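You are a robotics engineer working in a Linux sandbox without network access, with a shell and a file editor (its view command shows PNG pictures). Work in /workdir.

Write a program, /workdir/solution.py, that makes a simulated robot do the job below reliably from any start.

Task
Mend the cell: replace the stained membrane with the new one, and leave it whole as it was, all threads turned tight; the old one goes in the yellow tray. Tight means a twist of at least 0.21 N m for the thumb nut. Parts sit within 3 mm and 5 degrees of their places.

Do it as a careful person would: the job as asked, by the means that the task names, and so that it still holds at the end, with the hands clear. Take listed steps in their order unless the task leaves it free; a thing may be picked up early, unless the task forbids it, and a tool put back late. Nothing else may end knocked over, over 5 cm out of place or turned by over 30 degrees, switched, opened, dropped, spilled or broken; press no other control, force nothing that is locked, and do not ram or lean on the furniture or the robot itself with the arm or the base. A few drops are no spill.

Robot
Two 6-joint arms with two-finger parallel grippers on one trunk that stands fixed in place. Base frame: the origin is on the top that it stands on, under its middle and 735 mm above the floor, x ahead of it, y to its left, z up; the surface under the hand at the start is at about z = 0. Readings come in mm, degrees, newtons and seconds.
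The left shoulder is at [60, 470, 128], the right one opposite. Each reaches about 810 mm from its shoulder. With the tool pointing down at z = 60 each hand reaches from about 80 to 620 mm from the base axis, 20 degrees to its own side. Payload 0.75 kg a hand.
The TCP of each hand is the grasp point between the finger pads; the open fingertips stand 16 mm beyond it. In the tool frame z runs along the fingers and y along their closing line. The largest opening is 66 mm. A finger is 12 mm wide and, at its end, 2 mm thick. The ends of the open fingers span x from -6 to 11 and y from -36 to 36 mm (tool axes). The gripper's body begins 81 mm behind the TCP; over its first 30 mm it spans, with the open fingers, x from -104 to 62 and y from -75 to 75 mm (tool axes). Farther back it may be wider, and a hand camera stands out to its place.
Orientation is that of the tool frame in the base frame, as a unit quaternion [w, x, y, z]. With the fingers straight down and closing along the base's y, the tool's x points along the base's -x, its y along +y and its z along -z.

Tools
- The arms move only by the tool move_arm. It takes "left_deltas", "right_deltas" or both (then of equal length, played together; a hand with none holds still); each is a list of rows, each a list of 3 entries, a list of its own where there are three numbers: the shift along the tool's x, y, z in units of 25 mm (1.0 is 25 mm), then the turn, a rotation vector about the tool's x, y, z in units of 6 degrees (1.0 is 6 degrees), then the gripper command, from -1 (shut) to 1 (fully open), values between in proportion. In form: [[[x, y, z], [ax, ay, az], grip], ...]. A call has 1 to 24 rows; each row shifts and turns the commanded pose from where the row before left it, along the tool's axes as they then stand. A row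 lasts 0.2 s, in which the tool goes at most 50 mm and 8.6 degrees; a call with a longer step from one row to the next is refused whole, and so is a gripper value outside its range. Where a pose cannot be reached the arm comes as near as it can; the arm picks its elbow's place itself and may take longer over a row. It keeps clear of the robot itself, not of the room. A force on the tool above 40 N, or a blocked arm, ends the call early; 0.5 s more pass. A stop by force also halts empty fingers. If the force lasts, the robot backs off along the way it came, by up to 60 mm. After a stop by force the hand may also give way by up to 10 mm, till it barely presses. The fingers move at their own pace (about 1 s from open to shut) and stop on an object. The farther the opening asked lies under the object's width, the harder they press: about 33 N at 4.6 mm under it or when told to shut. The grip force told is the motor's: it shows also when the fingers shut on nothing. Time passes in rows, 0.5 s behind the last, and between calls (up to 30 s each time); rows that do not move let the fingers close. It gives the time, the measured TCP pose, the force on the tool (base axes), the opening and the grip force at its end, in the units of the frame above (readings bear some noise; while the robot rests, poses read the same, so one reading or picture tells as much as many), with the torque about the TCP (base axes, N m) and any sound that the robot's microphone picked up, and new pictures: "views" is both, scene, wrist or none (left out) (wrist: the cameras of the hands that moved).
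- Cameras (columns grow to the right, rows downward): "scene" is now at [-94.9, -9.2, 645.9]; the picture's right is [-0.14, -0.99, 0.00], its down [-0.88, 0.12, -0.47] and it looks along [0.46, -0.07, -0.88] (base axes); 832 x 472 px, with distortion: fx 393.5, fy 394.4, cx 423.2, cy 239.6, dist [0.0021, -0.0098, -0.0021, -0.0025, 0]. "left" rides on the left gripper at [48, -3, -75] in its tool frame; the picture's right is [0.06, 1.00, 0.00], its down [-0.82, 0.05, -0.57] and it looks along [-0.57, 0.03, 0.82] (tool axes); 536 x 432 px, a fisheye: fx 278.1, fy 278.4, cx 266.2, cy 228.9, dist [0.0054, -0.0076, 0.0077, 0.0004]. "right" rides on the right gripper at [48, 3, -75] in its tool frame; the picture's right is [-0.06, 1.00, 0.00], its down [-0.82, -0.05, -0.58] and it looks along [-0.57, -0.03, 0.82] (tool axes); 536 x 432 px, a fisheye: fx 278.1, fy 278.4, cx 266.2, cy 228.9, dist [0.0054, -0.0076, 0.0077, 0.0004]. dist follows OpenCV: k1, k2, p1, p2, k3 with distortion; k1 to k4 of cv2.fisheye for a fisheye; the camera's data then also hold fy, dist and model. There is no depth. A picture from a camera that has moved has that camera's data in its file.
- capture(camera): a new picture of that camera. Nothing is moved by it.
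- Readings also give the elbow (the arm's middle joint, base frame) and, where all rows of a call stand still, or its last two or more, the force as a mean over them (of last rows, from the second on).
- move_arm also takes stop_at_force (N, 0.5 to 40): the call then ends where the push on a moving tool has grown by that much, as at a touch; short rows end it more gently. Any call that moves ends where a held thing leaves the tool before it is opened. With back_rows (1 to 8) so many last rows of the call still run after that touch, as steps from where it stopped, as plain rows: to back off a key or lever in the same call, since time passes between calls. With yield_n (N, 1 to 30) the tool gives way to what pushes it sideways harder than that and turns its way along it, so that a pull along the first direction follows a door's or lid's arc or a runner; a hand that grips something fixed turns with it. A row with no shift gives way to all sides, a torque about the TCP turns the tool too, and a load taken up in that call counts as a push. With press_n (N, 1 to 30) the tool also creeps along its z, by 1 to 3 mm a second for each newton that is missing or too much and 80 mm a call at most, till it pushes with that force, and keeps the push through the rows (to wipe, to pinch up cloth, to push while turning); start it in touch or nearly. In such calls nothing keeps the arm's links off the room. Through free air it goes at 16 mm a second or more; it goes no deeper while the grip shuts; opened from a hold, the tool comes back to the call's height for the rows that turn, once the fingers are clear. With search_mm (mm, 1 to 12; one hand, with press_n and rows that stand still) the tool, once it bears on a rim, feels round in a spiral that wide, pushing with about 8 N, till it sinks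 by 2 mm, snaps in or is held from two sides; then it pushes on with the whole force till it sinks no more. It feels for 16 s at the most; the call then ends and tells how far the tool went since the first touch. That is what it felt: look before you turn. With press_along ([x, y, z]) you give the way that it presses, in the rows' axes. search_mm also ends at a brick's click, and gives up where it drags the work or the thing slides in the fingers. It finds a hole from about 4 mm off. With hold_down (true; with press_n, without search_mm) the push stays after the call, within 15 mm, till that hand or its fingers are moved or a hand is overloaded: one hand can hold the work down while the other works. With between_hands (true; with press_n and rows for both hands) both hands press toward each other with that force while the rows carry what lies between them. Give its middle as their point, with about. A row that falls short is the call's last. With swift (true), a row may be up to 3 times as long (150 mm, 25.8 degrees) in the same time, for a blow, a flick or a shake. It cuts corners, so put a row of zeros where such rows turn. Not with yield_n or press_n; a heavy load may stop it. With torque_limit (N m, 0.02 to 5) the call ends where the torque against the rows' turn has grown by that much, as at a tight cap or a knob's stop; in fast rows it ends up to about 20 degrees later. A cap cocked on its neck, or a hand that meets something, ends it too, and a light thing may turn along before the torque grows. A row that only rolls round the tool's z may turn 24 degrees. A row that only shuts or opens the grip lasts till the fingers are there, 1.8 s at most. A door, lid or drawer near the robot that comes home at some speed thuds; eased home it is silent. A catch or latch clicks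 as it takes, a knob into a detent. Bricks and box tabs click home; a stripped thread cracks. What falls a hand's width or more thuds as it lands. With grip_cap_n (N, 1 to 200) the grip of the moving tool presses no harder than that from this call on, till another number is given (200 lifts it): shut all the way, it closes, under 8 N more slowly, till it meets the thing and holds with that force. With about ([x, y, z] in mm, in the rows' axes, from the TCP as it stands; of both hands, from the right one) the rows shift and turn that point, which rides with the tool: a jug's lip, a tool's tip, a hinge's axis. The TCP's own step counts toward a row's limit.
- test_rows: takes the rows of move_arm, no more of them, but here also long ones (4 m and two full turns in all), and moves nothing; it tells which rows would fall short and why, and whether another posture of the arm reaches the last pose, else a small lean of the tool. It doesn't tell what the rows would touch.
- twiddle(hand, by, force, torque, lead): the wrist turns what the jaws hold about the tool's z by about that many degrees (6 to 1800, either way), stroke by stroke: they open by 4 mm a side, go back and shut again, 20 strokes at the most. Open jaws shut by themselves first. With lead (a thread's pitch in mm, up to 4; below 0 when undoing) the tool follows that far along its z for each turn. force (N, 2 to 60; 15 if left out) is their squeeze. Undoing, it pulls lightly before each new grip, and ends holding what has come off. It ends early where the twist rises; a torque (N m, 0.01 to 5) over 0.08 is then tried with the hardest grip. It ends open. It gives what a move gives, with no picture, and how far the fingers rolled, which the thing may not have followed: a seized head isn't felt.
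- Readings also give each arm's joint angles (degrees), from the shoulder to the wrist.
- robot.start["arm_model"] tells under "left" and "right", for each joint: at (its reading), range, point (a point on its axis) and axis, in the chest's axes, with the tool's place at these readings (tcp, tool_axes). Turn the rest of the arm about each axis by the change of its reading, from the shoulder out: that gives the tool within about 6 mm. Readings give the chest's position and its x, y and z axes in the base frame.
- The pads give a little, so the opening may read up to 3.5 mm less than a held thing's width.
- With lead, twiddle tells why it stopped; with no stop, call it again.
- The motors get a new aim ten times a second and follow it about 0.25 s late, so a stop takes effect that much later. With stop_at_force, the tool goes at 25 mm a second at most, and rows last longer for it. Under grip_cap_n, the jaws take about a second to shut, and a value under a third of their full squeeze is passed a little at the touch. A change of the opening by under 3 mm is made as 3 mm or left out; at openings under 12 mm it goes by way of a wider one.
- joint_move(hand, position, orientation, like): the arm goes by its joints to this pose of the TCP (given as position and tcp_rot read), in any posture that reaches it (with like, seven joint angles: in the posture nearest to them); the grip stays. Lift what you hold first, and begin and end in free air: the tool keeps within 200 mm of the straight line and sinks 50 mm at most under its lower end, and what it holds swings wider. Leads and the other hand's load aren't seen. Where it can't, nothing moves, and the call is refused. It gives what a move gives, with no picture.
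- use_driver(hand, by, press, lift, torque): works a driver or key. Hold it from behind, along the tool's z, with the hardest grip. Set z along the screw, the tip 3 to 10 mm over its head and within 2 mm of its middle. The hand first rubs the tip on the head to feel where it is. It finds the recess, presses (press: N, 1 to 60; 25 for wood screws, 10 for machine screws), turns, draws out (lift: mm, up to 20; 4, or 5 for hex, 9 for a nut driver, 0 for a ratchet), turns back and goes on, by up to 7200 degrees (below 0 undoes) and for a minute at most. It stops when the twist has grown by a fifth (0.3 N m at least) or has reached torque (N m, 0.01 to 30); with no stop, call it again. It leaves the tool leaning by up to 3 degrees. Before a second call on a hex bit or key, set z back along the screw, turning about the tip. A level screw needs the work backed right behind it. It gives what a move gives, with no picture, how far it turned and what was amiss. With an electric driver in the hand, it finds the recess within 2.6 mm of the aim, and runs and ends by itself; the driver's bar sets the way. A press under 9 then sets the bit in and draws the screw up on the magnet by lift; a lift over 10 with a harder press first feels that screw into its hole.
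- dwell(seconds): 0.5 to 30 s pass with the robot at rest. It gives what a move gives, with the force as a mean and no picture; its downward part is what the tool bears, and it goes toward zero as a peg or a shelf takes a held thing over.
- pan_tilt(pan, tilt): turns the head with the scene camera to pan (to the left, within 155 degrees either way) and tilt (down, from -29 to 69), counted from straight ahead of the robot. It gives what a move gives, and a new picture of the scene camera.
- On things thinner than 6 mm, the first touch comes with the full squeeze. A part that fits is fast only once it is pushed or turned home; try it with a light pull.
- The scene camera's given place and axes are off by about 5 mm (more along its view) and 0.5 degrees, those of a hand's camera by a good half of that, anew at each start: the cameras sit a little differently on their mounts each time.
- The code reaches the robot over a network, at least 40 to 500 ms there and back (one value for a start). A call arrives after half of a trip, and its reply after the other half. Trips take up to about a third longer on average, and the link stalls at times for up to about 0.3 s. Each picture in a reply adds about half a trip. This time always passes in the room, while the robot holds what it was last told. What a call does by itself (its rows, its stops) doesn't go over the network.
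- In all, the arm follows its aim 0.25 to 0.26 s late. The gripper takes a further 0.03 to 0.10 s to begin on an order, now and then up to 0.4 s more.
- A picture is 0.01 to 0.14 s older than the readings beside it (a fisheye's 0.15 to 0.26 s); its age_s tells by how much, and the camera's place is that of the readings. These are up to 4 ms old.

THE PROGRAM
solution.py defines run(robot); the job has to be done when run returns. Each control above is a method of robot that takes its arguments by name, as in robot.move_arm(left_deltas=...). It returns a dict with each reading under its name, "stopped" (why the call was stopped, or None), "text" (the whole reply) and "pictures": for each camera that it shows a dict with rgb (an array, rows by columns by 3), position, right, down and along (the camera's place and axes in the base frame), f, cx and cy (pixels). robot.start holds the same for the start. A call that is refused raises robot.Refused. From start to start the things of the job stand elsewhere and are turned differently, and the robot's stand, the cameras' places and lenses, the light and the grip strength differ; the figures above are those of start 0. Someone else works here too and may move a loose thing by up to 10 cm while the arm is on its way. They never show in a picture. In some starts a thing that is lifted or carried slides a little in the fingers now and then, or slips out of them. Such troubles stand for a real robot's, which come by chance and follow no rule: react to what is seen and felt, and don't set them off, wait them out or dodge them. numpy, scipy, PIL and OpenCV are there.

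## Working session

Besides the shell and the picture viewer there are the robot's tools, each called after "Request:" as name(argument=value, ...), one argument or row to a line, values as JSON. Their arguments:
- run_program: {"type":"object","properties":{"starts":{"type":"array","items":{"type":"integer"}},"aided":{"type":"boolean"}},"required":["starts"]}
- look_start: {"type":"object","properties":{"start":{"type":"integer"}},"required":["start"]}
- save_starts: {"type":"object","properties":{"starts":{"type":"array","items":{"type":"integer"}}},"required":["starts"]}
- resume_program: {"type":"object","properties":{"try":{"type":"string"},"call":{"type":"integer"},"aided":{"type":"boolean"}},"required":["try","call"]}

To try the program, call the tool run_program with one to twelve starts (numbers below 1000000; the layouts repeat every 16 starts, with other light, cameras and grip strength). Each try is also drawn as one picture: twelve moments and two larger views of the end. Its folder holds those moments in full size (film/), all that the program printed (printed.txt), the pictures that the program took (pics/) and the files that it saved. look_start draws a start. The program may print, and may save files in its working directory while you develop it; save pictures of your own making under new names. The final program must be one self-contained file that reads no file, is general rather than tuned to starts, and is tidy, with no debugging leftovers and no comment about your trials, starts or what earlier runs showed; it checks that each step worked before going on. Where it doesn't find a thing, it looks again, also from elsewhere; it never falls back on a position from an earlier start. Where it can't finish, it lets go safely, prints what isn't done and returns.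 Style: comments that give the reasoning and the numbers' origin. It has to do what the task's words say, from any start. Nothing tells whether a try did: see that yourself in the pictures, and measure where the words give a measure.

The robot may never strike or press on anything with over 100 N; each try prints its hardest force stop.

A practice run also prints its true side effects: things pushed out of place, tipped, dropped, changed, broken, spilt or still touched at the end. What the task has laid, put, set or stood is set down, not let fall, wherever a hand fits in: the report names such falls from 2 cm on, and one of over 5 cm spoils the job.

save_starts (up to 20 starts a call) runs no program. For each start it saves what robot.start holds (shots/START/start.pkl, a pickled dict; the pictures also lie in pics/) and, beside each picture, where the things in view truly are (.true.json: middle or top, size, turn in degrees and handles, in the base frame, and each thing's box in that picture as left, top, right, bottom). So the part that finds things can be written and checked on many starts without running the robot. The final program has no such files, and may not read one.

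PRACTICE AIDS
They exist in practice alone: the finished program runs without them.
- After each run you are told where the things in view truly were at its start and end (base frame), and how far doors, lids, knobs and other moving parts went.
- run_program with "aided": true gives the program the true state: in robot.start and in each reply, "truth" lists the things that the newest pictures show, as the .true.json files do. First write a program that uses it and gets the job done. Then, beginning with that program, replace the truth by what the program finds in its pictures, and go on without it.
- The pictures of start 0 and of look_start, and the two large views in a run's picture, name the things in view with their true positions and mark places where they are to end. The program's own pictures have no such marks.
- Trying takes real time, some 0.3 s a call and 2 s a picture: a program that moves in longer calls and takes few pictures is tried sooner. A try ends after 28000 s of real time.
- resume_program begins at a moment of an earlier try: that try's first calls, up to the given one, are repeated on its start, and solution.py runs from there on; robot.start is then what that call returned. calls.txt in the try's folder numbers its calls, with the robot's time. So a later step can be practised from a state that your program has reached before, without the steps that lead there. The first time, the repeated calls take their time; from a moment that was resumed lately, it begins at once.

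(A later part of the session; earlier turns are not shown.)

View /workdir/runs/007_start0/film.png

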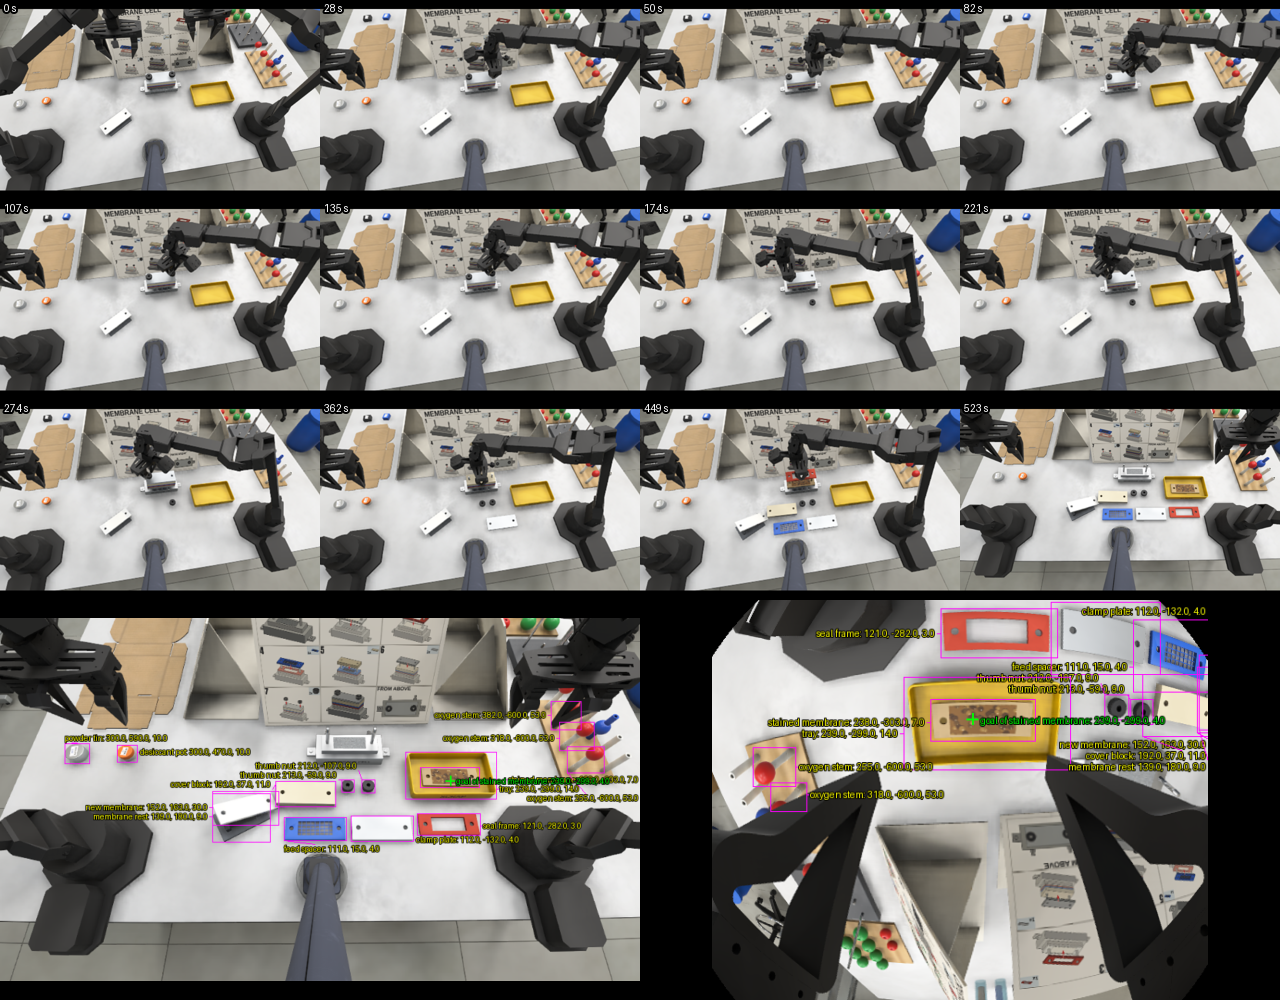

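```bash
cd /workdir; ls; ls src dev runs; cat src/00_head.py src/10_geom.py src/20_vision.py
```

```text
dev
pics
runs
shots
solution.py
src
start0
dev:
ba.py
base0.py
cal0.pkl
cal15.pkl
cal5.pkl
dbg.py
fsets.pkl
kin0.py
lib.py
mont.py
t1.py
t2.py
t3.py
t4.py
t5.py
t6.py
t7.py
t8.py
vis0.py

runs:
002_start0
003_start0
003_start15
003_start5
004_start0
005_start0
006_start0
007_start0

src:
00_head.py
10_geom.py
20_vision.py
40_arm.py
from collections import namedtuple

import cv2
import numpy as np
from scipy.spatial.transform import Rotation


# ---------------------------------------------------------------- geometry

def pose(R=None, p=(0, 0, 0)):
    T = np.eye(4)
    T[:3, 3] = p
    if R is not None:
        T[:3, :3] = R
    return T


def shift(x=0.0, y=0.0, z=0.0):
    return pose(None, (x, y, z))


def inv(T):
    return pose(T[:3, :3].T, -T[:3, :3].T @ T[:3, 3])


def app(T, P):
    return np.asarray(P, float) @ T[:3, :3].T + T[:3, 3]


def rot(v):
    return Rotation.from_rotvec(v).as_matrix()


def rotvec(R):
    return Rotation.from_matrix(R[:3, :3]).as_rotvec()


def turn(axis, degrees):
    return pose(rot(np.eye(3)['xyz'.index(axis)] * np.radians(degrees)))


def flat(x, y, z, yaw):
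    """A level pose."""
    return shift(x, y, z) @ turn('z', yaw)


def yaw_of(T):
    return np.degrees(np.arctan2(T[1, 0], T[0, 0]))


def tilt_of(T):
    return np.degrees(np.arccos(np.clip(T[2, 2], -1, 1)))


def wrap(angle, period=360):
    return (angle + period / 2) % period - period / 2


def nudge(T, x):
    """T after a small shift x[:3] and turn x[3:] in its own axes."""
    return T @ pose(rot(x[3:]), x[:3])


def gap(A, B):
    """The nudge that takes A to B."""
    D = inv(A) @ B
    return np.r_[D[:3, 3], rotvec(D)]


def spread(xy, z, tilt, yaw):
    """Standard deviations of a pose, from mm and degrees."""
    return np.r_[xy, xy, z, np.radians([tilt, tilt, yaw])]


def orthonormal(R):
    u, _, vt = np.linalg.svd(np.asarray(R, float))
    return u @ vt


DOWN = turn('x', 180)  # takes a level frame to a tool that points down


# ---------------------------------------------------------------- pictures

class View:
    """A picture with its lens model; T is the camera's pose as read."""

    def __init__(self, pic):
        self.rgb = np.asarray(pic['rgb'])
        self.h, self.w = self.rgb.shape[:2]
        self.T = pose(orthonormal(np.array([pic['right'], pic['down'], pic['along']]).T), pic['position'])
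        self.f = np.array([pic['f'], pic.get('fy', pic['f'])])
        self.c = np.array([pic['cx'], pic['cy']])
        self.k = np.r_[pic.get('dist', []), np.zeros(5)]
        self.fisheye = pic.get('model') == 'fisheye'
        self.img = cv2.GaussianBlur(self.rgb.astype(np.float32), (0, 0), 0.7)
        self.blind = np.zeros((self.h, self.w), bool)  # pixels that hide the things looked for
        self.maps = {}

    def _stretch(self, angle):
        k, a = self.k, angle * angle
        return 1 + a * (k[0] + a * (k[1] + a * (k[2] + a * k[3])))

    def px(self, P):
        """Pixels of points in the camera's frame."""
        P, k = np.asarray(P, float), self.k
        if self.fisheye:
            r = np.hypot(P[..., 0], P[..., 1]) + 1e-9
            angle = np.arctan2(r, P[..., 2])
            return P[..., :2] * (angle * self._stretch(angle) / r)[..., None] * self.f + self.c
        depth = np.maximum(P[..., 2], 1e-3)
        x, y = np.clip(P[..., 0] / depth, -2, 2), np.clip(P[..., 1] / depth, -2, 2)
        r2 = x * x + y * y
        g = 1 + r2 * (k[0] + r2 * (k[1] + r2 * k[4]))
        return np.stack([x * g + 2 * k[2] * x * y + k[3] * (r2 + 2 * x * x),
                         y * g + k[2] * (r2 + 2 * y * y) + 2 * k[3] * x * y], -1) * self.f + self.c

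    def ray(self, uv):
        """Directions of pixels in the camera's frame."""
        m = (np.asarray(uv, float) - self.c) / self.f
        if self.fisheye:
            r = np.hypot(m[..., 0], m[..., 1]) + 1e-9
            angle = r
            for _ in range(5):
                angle = r / self._stretch(angle)
            return np.concatenate([m * (np.sin(angle) / r)[..., None], np.cos(angle)[..., None]], -1)
        d = np.concatenate([m, np.ones_like(m[..., :1])], -1)
        for _ in range(5):
            d[..., :2] += m - (self.px(d) - self.c) / self.f
        return d

    def sample(self, uv):
        """Colours at subpixel places."""
        m = uv.reshape(len(uv), -1, 2).astype(np.float32)
        out = cv2.remap(self.img, m[..., 0], m[..., 1], cv2.INTER_LINEAR, borderMode=cv2.BORDER_REPLICATE)
        return out.reshape(uv.shape[:-1] + (3,))

    def clear(self, uv):
        """Which places are inside the picture and not hidden; also their row and column."""
        col = np.clip(np.rint(uv[..., 0]), 0, self.w - 1).astype(int)
        row = np.clip(np.rint(uv[..., 1]), 0, self.h - 1).astype(int)
        inside = (col > 1) & (col < self.w - 2) & (row > 1) & (row < self.h - 2)
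        return inside & ~self.blind[row, col], row, col

    def cover(self, P, margin=3):
        """Mask of the outline P (camera frame), grown by margin pixels."""
        t = np.linspace(0, 1, 10, endpoint=False)[:, None, None]
        outline = (P + t * (np.roll(P, -1, 0) - P)).transpose(1, 0, 2).reshape(-1, 3)
        mask = np.zeros((self.h, self.w), np.uint8)
        points = np.rint(self.px(outline)).astype(np.int32)
        cv2.fillPoly(mask, [points], 1)
        cv2.polylines(mask, [points], True, 1, 2 * margin + 1)
        return mask > 0

    def edge_maps(self, slack):
        """For 12 directions: how well each pixel lies within slack pixels of such an edge."""
        if slack not in self.maps:
            g = np.log(self.img + 25)
            gx, gy = cv2.Sobel(g, cv2.CV_32F, 1, 0) / 8, cv2.Sobel(g, cv2.CV_32F, 0, 1) / 8
            xx, xy, yy = (cv2.GaussianBlur((a * b).mean(2), (0, 0), 0.8) for a, b in ((gx, gx), (gx, gy), (gy, gy)))
            energy, angle = np.hypot(xx - yy, 2 * xy), 0.5 * np.arctan2(2 * xy, xx - yy)
            # Saturates at 2 % a pixel, so that a faint white edge counts like a black one.
            strength = energy / (energy + 0.02 ** 2)
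            disc = cv2.getStructuringElement(cv2.MORPH_ELLIPSE, (2 * slack + 1,) * 2)
            maps = []
            for b in range(12):
                c = np.cos(angle - np.float32(b * np.pi / 12))
                for _ in range(4):
                    c *= c
                maps.append(cv2.GaussianBlur(cv2.dilate(strength * c, disc), (0, 0), 0.6 * slack + 0.3))
            self.maps[slack] = np.array(maps)
        return self.maps[slack]


class Shape:
    """Points along a thing's edges, and the boxes and upright cylinders that hide them."""

    def __init__(self):
        self.P, self.D = np.zeros((0, 3)), np.zeros((0, 3))
        self.boxes, self.cylinders = [], []

    def _add(self, P, D):
        self.P, self.D = np.vstack([self.P, P]), np.vstack([self.D, np.broadcast_to(D, P.shape)])

    def line(self, a, b, step=6.0):
        a, b = np.array(a, float), np.array(b, float)
        length = np.linalg.norm(b - a)
        n = max(1, int(length / step))
        self._add(a + (np.arange(n)[:, None] + 0.5) / n * (b - a), (b - a) / length)

    def ring(self, u, radius, z, n=14):
        a = np.arange(n) * 2 * np.pi / n
        self._add(np.stack([u + radius * np.cos(a), radius * np.sin(a), z + 0 * a], 1),
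                  np.stack([-np.sin(a), np.cos(a), 0 * a], 1))

    def rectangle(self, length, width, z, u=0.0, step=6.0):
        corners = corners_of(length, width, z) + [u, 0, 0]
        for i in range(4):
            self.line(corners[i - 1], corners[i], step)

    def box(self, length, width, z0, z1, u=0.0):
        self.boxes.append(np.array([[u - length / 2, -width / 2, z0], [u + length / 2, width / 2, z1]]))

    def cylinder(self, u, radius, z0, z1):
        self.cylinders.append((np.array([u, 0.0]), radius, z0, z1))

    def visible(self, C):
        """Edge points and their directions that a camera sees; C is the thing's pose in its frame."""
        eye, P, D = inv(C)[:3, 3], [self.P], [self.D]
        for centre, radius, z0, z1 in self.cylinders:  # their flanks depend on the viewpoint
            e = eye[:2] - centre
            if np.hypot(*e) > 2 * radius:
                z = np.arange(z0 + 2, z1 - 1, 4.0)
                for a in np.arctan2(e[1], e[0]) + np.array([-1, 1]) * np.arccos(radius / np.hypot(*e)):
                    P.append(np.c_[np.tile(centre + radius * np.array([np.cos(a), np.sin(a)]), (len(z), 1)), z])
                    D.append(np.tile([0, 0, 1.0], (len(z), 1)))
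        P, D = np.vstack(P), np.vstack(D)
        d = eye - P
        d[np.abs(d) < 1e-9] = 1e-9
        hidden = np.zeros(len(P), bool)
        skin = 0.05  # a solid does not hide its own surface
        for low, high in self.boxes:
            a, b = (low + skin - P) / d, (high - skin - P) / d
            hidden |= np.maximum(np.minimum(a, b).max(1), 0) < np.minimum(np.maximum(a, b).min(1), 1)
        for centre, radius, z0, z1 in self.cylinders:
            a, b = (z0 + skin - P[:, 2]) / d[:, 2], (z1 - skin - P[:, 2]) / d[:, 2]
            t0, t1 = np.maximum(np.minimum(a, b), 0), np.minimum(np.maximum(a, b), 1)
            t = np.clip(((centre - P[:, :2]) * d[:, :2]).sum(1) / (d[:, :2] ** 2).sum(1), t0, np.maximum(t0, t1))
            hidden |= (t0 < t1) & (np.linalg.norm(P[:, :2] + t[:, None] * d[:, :2] - centre, axis=1) < radius - skin)
        return P[~hidden], D[~hidden]


def corners_of(length, width, z):
    return np.array([[a * length / 2, b * width / 2, z] for a, b in ((1, 1), (-1, 1), (-1, -1), (1, -1))])


def search(view, shape, C, cov, n=3000):
    """Of poses drawn about C, the one whose edges lie best on the picture's; ever finer."""
    rng = np.random.default_rng(0)
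    root = np.linalg.cholesky(cov)
    best = [C]
    for slack, scale in ((4, 1.2), (2, 0.3), (1, 0.1)):
        maps, found = view.edge_maps(slack), []
        for B in best:
            P, D = shape.visible(B)
            x = rng.normal(size=(n // len(best), 6)) @ root.T * scale
            x[0] = 0
            Rs, ts = B[:3, :3] @ rot(x[:, 3:]), app(B, x[:, :3])
            ok, row, col = view.clear(view.px(P @ Rs.transpose(0, 2, 1) + ts[:, None]))
            t = view.px(app(B, P + D)) - view.px(app(B, P))
            bins = np.rint(np.arctan2(t[:, 1], t[:, 0]) / np.pi * 12 + 6).astype(int) % 12
            score = np.where(ok, maps[bins, row, col], 0.3).mean(1)
            found += [(score[k], pose(Rs[k], ts[k])) for k in np.argsort(-score)[:6]]
        best = [T for _, T in sorted(found, key=lambda f: -f[0])[:6]]
    return best[0]


def edge_offsets(view, shape, C, sigma):
    """For each visible edge point: its normal, the offset along it to the likeliest edge, a weight."""
    P, D = shape.visible(C)
    uv = view.px(app(C, P))
    t = view.px(app(C, P + D)) - uv
    length = np.linalg.norm(t, axis=1)
    ok = view.clear(uv)[0] & (length > 0.15)
    P, uv, t = P[ok], uv[ok], t[ok] / length[ok, None]
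    normal = np.stack([-t[:, 1], t[:, 0]], 1)
    if not len(P):
        return P, normal, np.zeros(0), np.zeros(0)
    reach = np.ceil(2.5 * sigma + 2)
    s = np.arange(-reach, reach + 0.1, 0.5)
    across = uv[:, None] + s[:, None] * normal[:, None]
    profile = view.sample(across[:, :, None] + np.arange(-2, 3)[:, None] * t[:, None, None]).mean(2)
    g = np.linalg.norm(profile[:, 2:] - profile[:, :-2], axis=2) / np.sqrt(3) * view.clear(across[:, 1:-1])[0]
    before, here, after = g[:, :-2], g[:, 1:-1], g[:, 2:]
    peak = (here >= before) & (here > after) & (before > 0) & (after > 0)
    offset = peak * (s[2:-2] + 0.25 * (before - after) / np.minimum(before - 2 * here + after, -1e-6))
    # Three grey levels a pixel is about where an edge rises out of the grain.
    weight = peak * here ** 2 / (here ** 2 + 3.0 ** 2) * np.exp(-0.5 * (offset / sigma) ** 2)
    pick = np.arange(len(P)), weight.argmax(1)
    return P, normal, offset[pick], weight[pick]


Fit = namedtuple('Fit', 'C cov quality count')


def fit(view, shape, C0, cov, wide=True):
    """The pose that lays the shape's edges on the picture's, given the prior C0, cov."""
    C = search(view, shape, C0, cov) if wide else C0
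    prior = np.linalg.inv(cov)
    for sigma in (3, 2, 1.5, 1, 1, 0.8, 0.8):
        P, normal, offset, weight = edge_offsets(view, shape, C, sigma)
        uv = view.px(app(C, P))
        J = np.stack([((view.px(app(nudge(C, e * 1e-4), P)) - uv) * normal).sum(1) * 1e4 for e in np.eye(6)], 1)
        info = J.T @ (J * weight[:, None]) / sigma ** 2 + prior
        C = nudge(C, np.linalg.solve(info, J.T @ (weight * offset) / sigma ** 2 - prior @ gap(C0, C)))
    return Fit(C, np.linalg.inv(info), weight.mean() if len(P) else 0.0, len(P))
```

```bash
cd /workdir; cat src/40_arm.py; cat dev/dbg.py dev/lib.py dev/mont.py
```

```text
# ---------------------------------------------------------------- arms

JOINTS = [0, 1, 3, 4, 5, 6]  # the third of the seven listed joints is a dummy
TIP = 15.5                   # the fingertips' ends beyond the TCP
TIP_X = 3.0                  # their middle along the tool's x (they span -1 to 7)
FRICTION = np.radians([0.4, 0.9, -0.9, 0.4, 0.4, 0.5])  # each joint sticks within this of its aim


def finger_points(opening, side):
    """Tool-frame ends of a fingertip's three outline edges (end, back, belly), as its camera sees them."""
    P = np.array([[7.14, -0.18, 15.4], [-1.11, -0.24, 15.27], [8.76, 1.96, 14.75],
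                  [11.54, 7.37, 1.43], [-14.79, 3.54, -22.44]])
    P[:, 1] = side * (P[:, 1] + opening / 2)
    return P


def finger_shape(opening):
    shape = Shape()
    for side in (-1, 1):
        a, b, c, d, e = finger_points(opening, side)
        shape.line(0.85 * a + 0.15 * b, 0.15 * a + 0.85 * b, 0.9)
        shape.line(0.85 * c + 0.15 * d, d, 1.5)
        shape.line(0.95 * b + 0.05 * e, e, 4.5)
    return shape


class Trouble(Exception):
    """A step did not work."""


class Chain:
    """An arm's kinematics, from the arm_model of the start."""

    def __init__(self, model, chest):
        self.q0 = np.radians(model['at'])[JOINTS]
        self.limits = np.radians(model['range'])[JOINTS]
        self.axes = np.array(model['axis'], float)[JOINTS]
        self.axes /= np.linalg.norm(self.axes, axis=1)[:, None]
        self.points = app(chest, model['point'])[JOINTS]
        self.axes = self.axes @ chest[:3, :3].T
        self.T0 = chest @ pose(orthonormal(np.array(model['tool_axes']).T), model['tcp'])

    def forward(self, q):
        """The tool's pose, its Jacobian and the joints' places."""
        M, axes, points = np.eye(4), [], []
        for R, axis, point in zip(rot(self.axes * (q - self.q0)[:, None]), self.axes, self.points):
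            axes.append(M[:3, :3] @ axis)
            points.append(app(M, point))
            M = M @ pose(R, point - R @ point)
        T, axes, points = M @ self.T0, np.array(axes), np.array(points)
        return T, np.vstack([np.cross(axes, T[:3, 3] - points).T, axes.T]), points

    def inverse(self, T, q):
        for _ in range(40):
            F, J, _ = self.forward(q)
            error = np.r_[T[:3, 3] - F[:3, 3], rotvec(T[:3, :3] @ F[:3, :3].T)]
            step = np.linalg.lstsq(J, error, rcond=1e-6)[0]
            q = q + step * min(1, 0.4 / (np.abs(step).max() + 1e-12))
            if np.abs(step).max() < 1e-5:
                break
        return q


class Calibration:
    """A Kalman filter over what the readings leave out, and over the cell's place.

    For each arm: 6 joint zeros, the sag of shoulder and elbow, a shift of the whole arm and a
    turn of the camera on its mount. Then the cell's x, y and yaw.
    """
    PER_ARM = 14

    def __init__(self):
        arm = np.r_[np.radians([1.5, 2.5, 2.5, 3, 3, 2, 1, 1.5]), 3, 3, 3, np.radians([0.25] * 3)]
        self.x = np.zeros(2 * self.PER_ARM + 3)
        self.cov = np.diag(np.r_[arm, arm, 8, 8, 1.5] ** 2)

    def cell(self, x=None):
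        cx, cy, yaw = (self.x if x is None else x)[-3:]
        return flat(cx, cy, 0, yaw)

    def jacobian(self, predict):
        C = predict(self.x)
        return C, np.stack([gap(C, predict(self.x + e * 1e-5)) * 1e5 for e in np.eye(len(self.x))], 1)

    def update(self, J, prior, change, posterior):
        """Takes in that a pose with this Jacobian and prior covariance was found to differ by change."""
        gain = self.cov @ J.T @ np.linalg.inv(prior)
        self.x = self.x + gain @ change
        self.cov = self.cov - gain @ (prior - posterior) @ gain.T


class Arm:
    """One arm, moved in true base coordinates."""
    MOST_TRIM = spread(6, 14, 2, 2)

    def __init__(self, robot, side, calibration):
        self.robot, self.side, self.cal = robot, side, calibration
        self.sign = 1 if side == 'left' else -1
        self.own = slice(0, Calibration.PER_ARM) if side == 'left' else slice(Calibration.PER_ARM, -3)
        start = robot.start
        self.chain = Chain(start['arm_model'][side], pose(np.array(start['chest axes']).T, start['chest position']))
        self.shoulder = self.chain.points[1]
        self.read(start)
        self.command = self.reading
        self.grip = 1.0
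        self.trim = np.array([0, 0, 3.0, 0, 0, 0])  # added to each aim, against the sag
        self.mount = inv(self.reading) @ View(start['pictures'][side]).T
        # The readings' error about the TCP is some millimetres only, which ties the joint zeros together.
        _, J = self.cal.jacobian(self.where)
        prior = J[:3] @ self.cal.cov @ J[:3].T
        self.cal.update(J[:3], prior, np.zeros(3), np.linalg.inv(np.linalg.inv(prior) + np.eye(3) / 6 ** 2))

    def read(self, reply):
        w, x, y, z = reply[self.side + '_tcp_rot']
        self.reply = reply
        self.reading = pose(Rotation.from_quat([x, y, z, w]).as_matrix(), reply[self.side + '_position'])
        self.q = self.chain.inverse(self.reading, np.radians(reply[self.side + '_joint angles'])[JOINTS])
        self.opening = reply[self.side + '_opening']
        self.force = np.array(reply[self.side + '_ft_force'])
        self.moment = np.array(reply[self.side + '_moment'])
        return reply

    # ---- between readings and the true pose

    def true_pose(self, q, x):
        x = x[self.own]
        reach = np.linalg.norm((self.chain.forward(q)[2] - self.shoulder)[:, :2], axis=1)
        sag = np.array([0, x[6] * reach[4] / 500, x[7] * (reach[4] - reach[2]) / 300, 0, 0, 0])
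        return shift(*x[8:11]) @ self.chain.forward(q + x[:6] + sag)[0]

    def where(self, x=None):
        return self.true_pose(self.q, self.cal.x if x is None else x)

    def camera(self, x=None):
        """The camera's pose in the tool's frame; the turn is about the fingertips, which are seen."""
        x = (self.cal.x if x is None else x)[self.own]
        return shift(z=TIP) @ pose(rot(x[11:14])) @ shift(z=-TIP) @ self.mount

    def aim(self, T):
        """The command that brings the tool to the true pose T."""
        T = pose(rot(self.trim[3:]) @ T[:3, :3], T[:3, 3] + self.trim[:3])
        goal = self.chain.inverse(T, self.q)
        q = goal
        for _ in range(3):
            q = q + goal - self.chain.inverse(self.true_pose(q, self.cal.x), goal)
        return self.chain.forward(q)[0]

    # ---- motion

    def play(self, poses, **options):
        """Commands these poses, one a row. Returns why it stopped, or None."""
        for first in range(0, len(poses), 24):
            rows = []
            for T in poses[first:first + 24]:
                step = gap(self.command, T)
                rows.append([list(step[:3] / 25), list(np.degrees(step[3:]) / 6), self.grip])
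                self.command = T
            self.read(self.robot.move_arm(**{self.side + '_deltas': rows}, **options))
            if self.reply['stopped']:
                self.command = self.reading
                if not options:
                    raise Trouble(self.reply['stopped'])
                return self.reply['stopped']

    @staticmethod
    def between(A, B, step):
        d = gap(A, B)
        n = int(np.ceil(max(1e-6, np.linalg.norm(d[:3]) / step, np.degrees(np.linalg.norm(d[3:])) / 7)))
        return [nudge(A, d * (k + 1) / n) for k in range(n)]

    def go(self, *stations, step=30, rest=0, **options):
        poses = [self.command]
        for T in stations:
            poses += self.between(poses[-1], self.aim(T), step)
        return self.play(poses[1:] + poses[-1:] * rest, **options)

    def roll(self, degrees, step=23):
        """Poses that roll the wrist alone; above 0 is clockwise from above."""
        n = int(np.ceil(abs(degrees) / step))
        return [turn('z', degrees * (k + 1) / n) for k in range(n)]

    def wiggle(self, centre, size):
        """A dying swing of the aim, which leaves each joint in the middle of its friction."""
        q = self.chain.inverse(centre, self.q)
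        swings = np.linspace(size, 0.7, 9) * (-1.0) ** np.arange(9)
        return [self.chain.forward(q + a * FRICTION)[0] for a in np.r_[swings, -0.35, 0]]

    def settle(self, T, within=1.0, size=1.7, tries=6, step=30):
        """Goes to T and corrects until the readings agree. Returns the distance left."""
        for k in range(tries):
            goal = self.aim(T)
            self.play(self.between(self.command, goal, step) + self.wiggle(goal, size))
            now = self.where()
            error = np.r_[T[:3, 3] - now[:3, 3], rotvec(T[:3, :3] @ now[:3, :3].T)]
            left = np.linalg.norm(error[:3]) + 50 * np.linalg.norm(error[3:])  # as felt at a plate's holes
            if left < within:
                break
            self.trim = np.clip(self.trim + error * (1.0 if k == 0 else 0.6), -self.MOST_TRIM, self.MOST_TRIM)
        return left

    def jaws(self, opening, **options):
        self.grip = float(np.clip(opening / 33 - 1, -1, 1))
        self.play([self.command] * 2, **options)

    # ---- sight

    def picture(self):
        view = View(self.robot.capture(camera=self.side)['pictures'][self.side])
        rows, cols = np.indices((view.h, view.w))
        view.blind = np.hypot(cols - view.c[0], rows - view.c[1]) > 285  # the fisheye's rim
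        for side in (-1, 1):
            a, b, c, d, e = finger_points(self.opening, side)
            outline = [a, c, c + 2 * (d - c), [14, side * 120, -20], [-20, side * 120, -70], b + 2.2 * (e - b), b]
            view.blind |= view.cover(app(inv(self.camera()), outline))
        return view

    def find_mount(self):
        """Places the camera by the fingertips in its picture."""
        view = View(self.robot.capture(camera=self.side)['pictures'][self.side])
        found = fit(view, finger_shape(self.opening), inv(self.mount) @ shift(), np.diag(spread(3, 3, 0.25, 0.25) ** 2))
        if found.quality > 0.7:
            self.mount = inv(found.C)
        return found.quality > 0.7

    def look(self, view, shape, T, doubt, least=0.4):
        """The true pose of a thing believed at T, or None. T may be a function of the filter's state."""
        place = T if callable(T) else lambda x: T
        C0, J = self.cal.jacobian(lambda x: inv(self.where(x) @ self.camera(x)) @ place(x))
        # What the filter's model leaves over is about 0.3 mm and 0.1 degrees.
        prior = J @ self.cal.cov @ J.T + np.diag(doubt ** 2 + spread(0.3, 0.3, 0.1, 0.1) ** 2)
        found = fit(view, shape, C0, prior, wide=np.sqrt(np.diag(prior)[:3].max()) > 1.0)
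        change = gap(C0, found.C)
        self.seen = found
        if found.quality < least or found.count < 10 or change @ np.linalg.solve(prior, change) > 40:
            return None
        self.cal.update(J, prior, change, found.cov)
        return self.where() @ self.camera() @ found.C


import pickle
np.set_printoptions(precision=2, suppress=True, linewidth=200)
def draw(view,C,shape,sc=2,img=None,col=(0,255,0)):
    im=cv2.resize(view.rgb,None,fx=sc,fy=sc,interpolation=cv2.INTER_CUBIC) if img is None else img
    P,D=shape.visible(C); U=view.px(app(C,P)); ok=view.clear(U)[0]
    for u,o in zip(U,ok): cv2.circle(im,tuple(int(round(((x+.5)*sc-.5)*16)) for x in u),14,col if o else (255,0,0),-1,cv2.LINE_AA,4)
    return im
def save(name,ims,cols=2):
    h=max(i.shape[0] for i in ims); w=max(i.shape[1] for i in ims)
    W=np.zeros((h*((len(ims)+cols-1)//cols),w*cols,3),np.uint8)
    for k,i in enumerate(ims): W[h*(k//cols):h*(k//cols)+i.shape[0],w*(k%cols):w*(k%cols)+i.shape[1]]=i
    cv2.imwrite(name,W[...,::-1])
def desc(T): return '%s yaw %.2f tilt %s'%(T[:3,3],yaw_of(T),np.degrees(T[:2,2]))
import glob
for _f in sorted(glob.glob('/workdir/src/*.py'))+['/workdir/dev/dbg.py']: exec(compile(open(_f).read(),_f,'exec'))
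import sys
from PIL import Image, ImageDraw
out=sys.argv[1]; cols=int(sys.argv[2]); sc=float(sys.argv[3]); fs=sys.argv[4:]
ims=[Image.open(f).convert('RGB') for f in fs]
w=int(max(i.width for i in ims)*sc); h=int(max(i.height for i in ims)*sc)
W=Image.new('RGB',(w*cols,h*((len(ims)+cols-1)//cols)))
for k,(i,f) in enumerate(zip(ims,fs)):
    i=i.resize((int(i.width*sc),int(i.height*sc)),Image.LANCZOS)
    ImageDraw.Draw(i).text((4,4),f.split('/')[-1],fill=(255,0,255))
    W.paste(i,(w*(k%cols),h*(k//cols)))
W.save(out)
```

```bash
cd /workdir; cat dev/t8.py | head -150; ls runs/007_start0 runs/007_start0/pics | head -120
```

```text
exec(open('dev/lib.py').read())
log=pickle.load(open('runs/006_start0/log.pkl','rb'))
ims=[cv2.resize((255*(e['pic']['rgb'][60:330,110:430]/255)**.7).astype(np.uint8),None,fx=1.9,fy=1.9,interpolation=cv2.INTER_CUBIC) for e in log[:6]]
save('pics/m.png',ims,3)
d=pickle.load(open('dev/cal5.pkl','rb'))
runs/007_start0:
calls.txt
film
film.png
log.pkl
pics
printed.txt
solution.py

runs/007_start0/pics:
000_left.json
000_left.png
000_right.json
000_right.png
000_scene.json
000_scene.png
004_right.json
004_right.png
005_right.json
005_right.png
007_right.json
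007_right.png
010_right.json
010_right.png
012_right.json
012_right.png
101_right.json
101_right.png
104_right.json
104_right.png
110_right.json
110_right.png
112_right.json
112_right.png
178_right.json
178_right.png
182_right.json
182_right.png
187_right.json
187_right.png
189_right.json
189_right.png
193_right.json
193_right.png
195_right.json
195_right.png
197_right.json
197_right.png
203_right.json
203_right.png
205_right.json
205_right.png
207_right.json
207_right.png
214_right.json
214_right.png
217_right.json
217_right.png
219_right.json
219_right.png
221_right.json
221_right.png
227_right.json
227_right.png
229_right.json
229_right.png
231_right.json
231_right.png
238_right.json
238_right.png
241_right.json
241_right.png
243_right.json
243_right.png
245_right.json
245_right.png
251_right.json
251_right.png
253_right.json
253_right.png
255_right.json
255_right.png
261_right.json
261_right.png
265_right.json
265_right.png
267_right.json
267_right.png
269_right.json
269_right.png
274_right.json
274_right.png
277_right.json
277_right.png
279_right.json
279_right.png
285_right.json
285_right.png
288_right.json
288_right.png
290_right.json
290_right.png
293_right.json
293_right.png
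298_right.json
298_right.png
300_right.json
300_right.png
302_right.json
302_right.png
309_right.json
309_right.png
312_right.json
312_right.png
314_right.json
314_right.png
316_right.json
316_right.png
318_scene.json
318_scene.png
```

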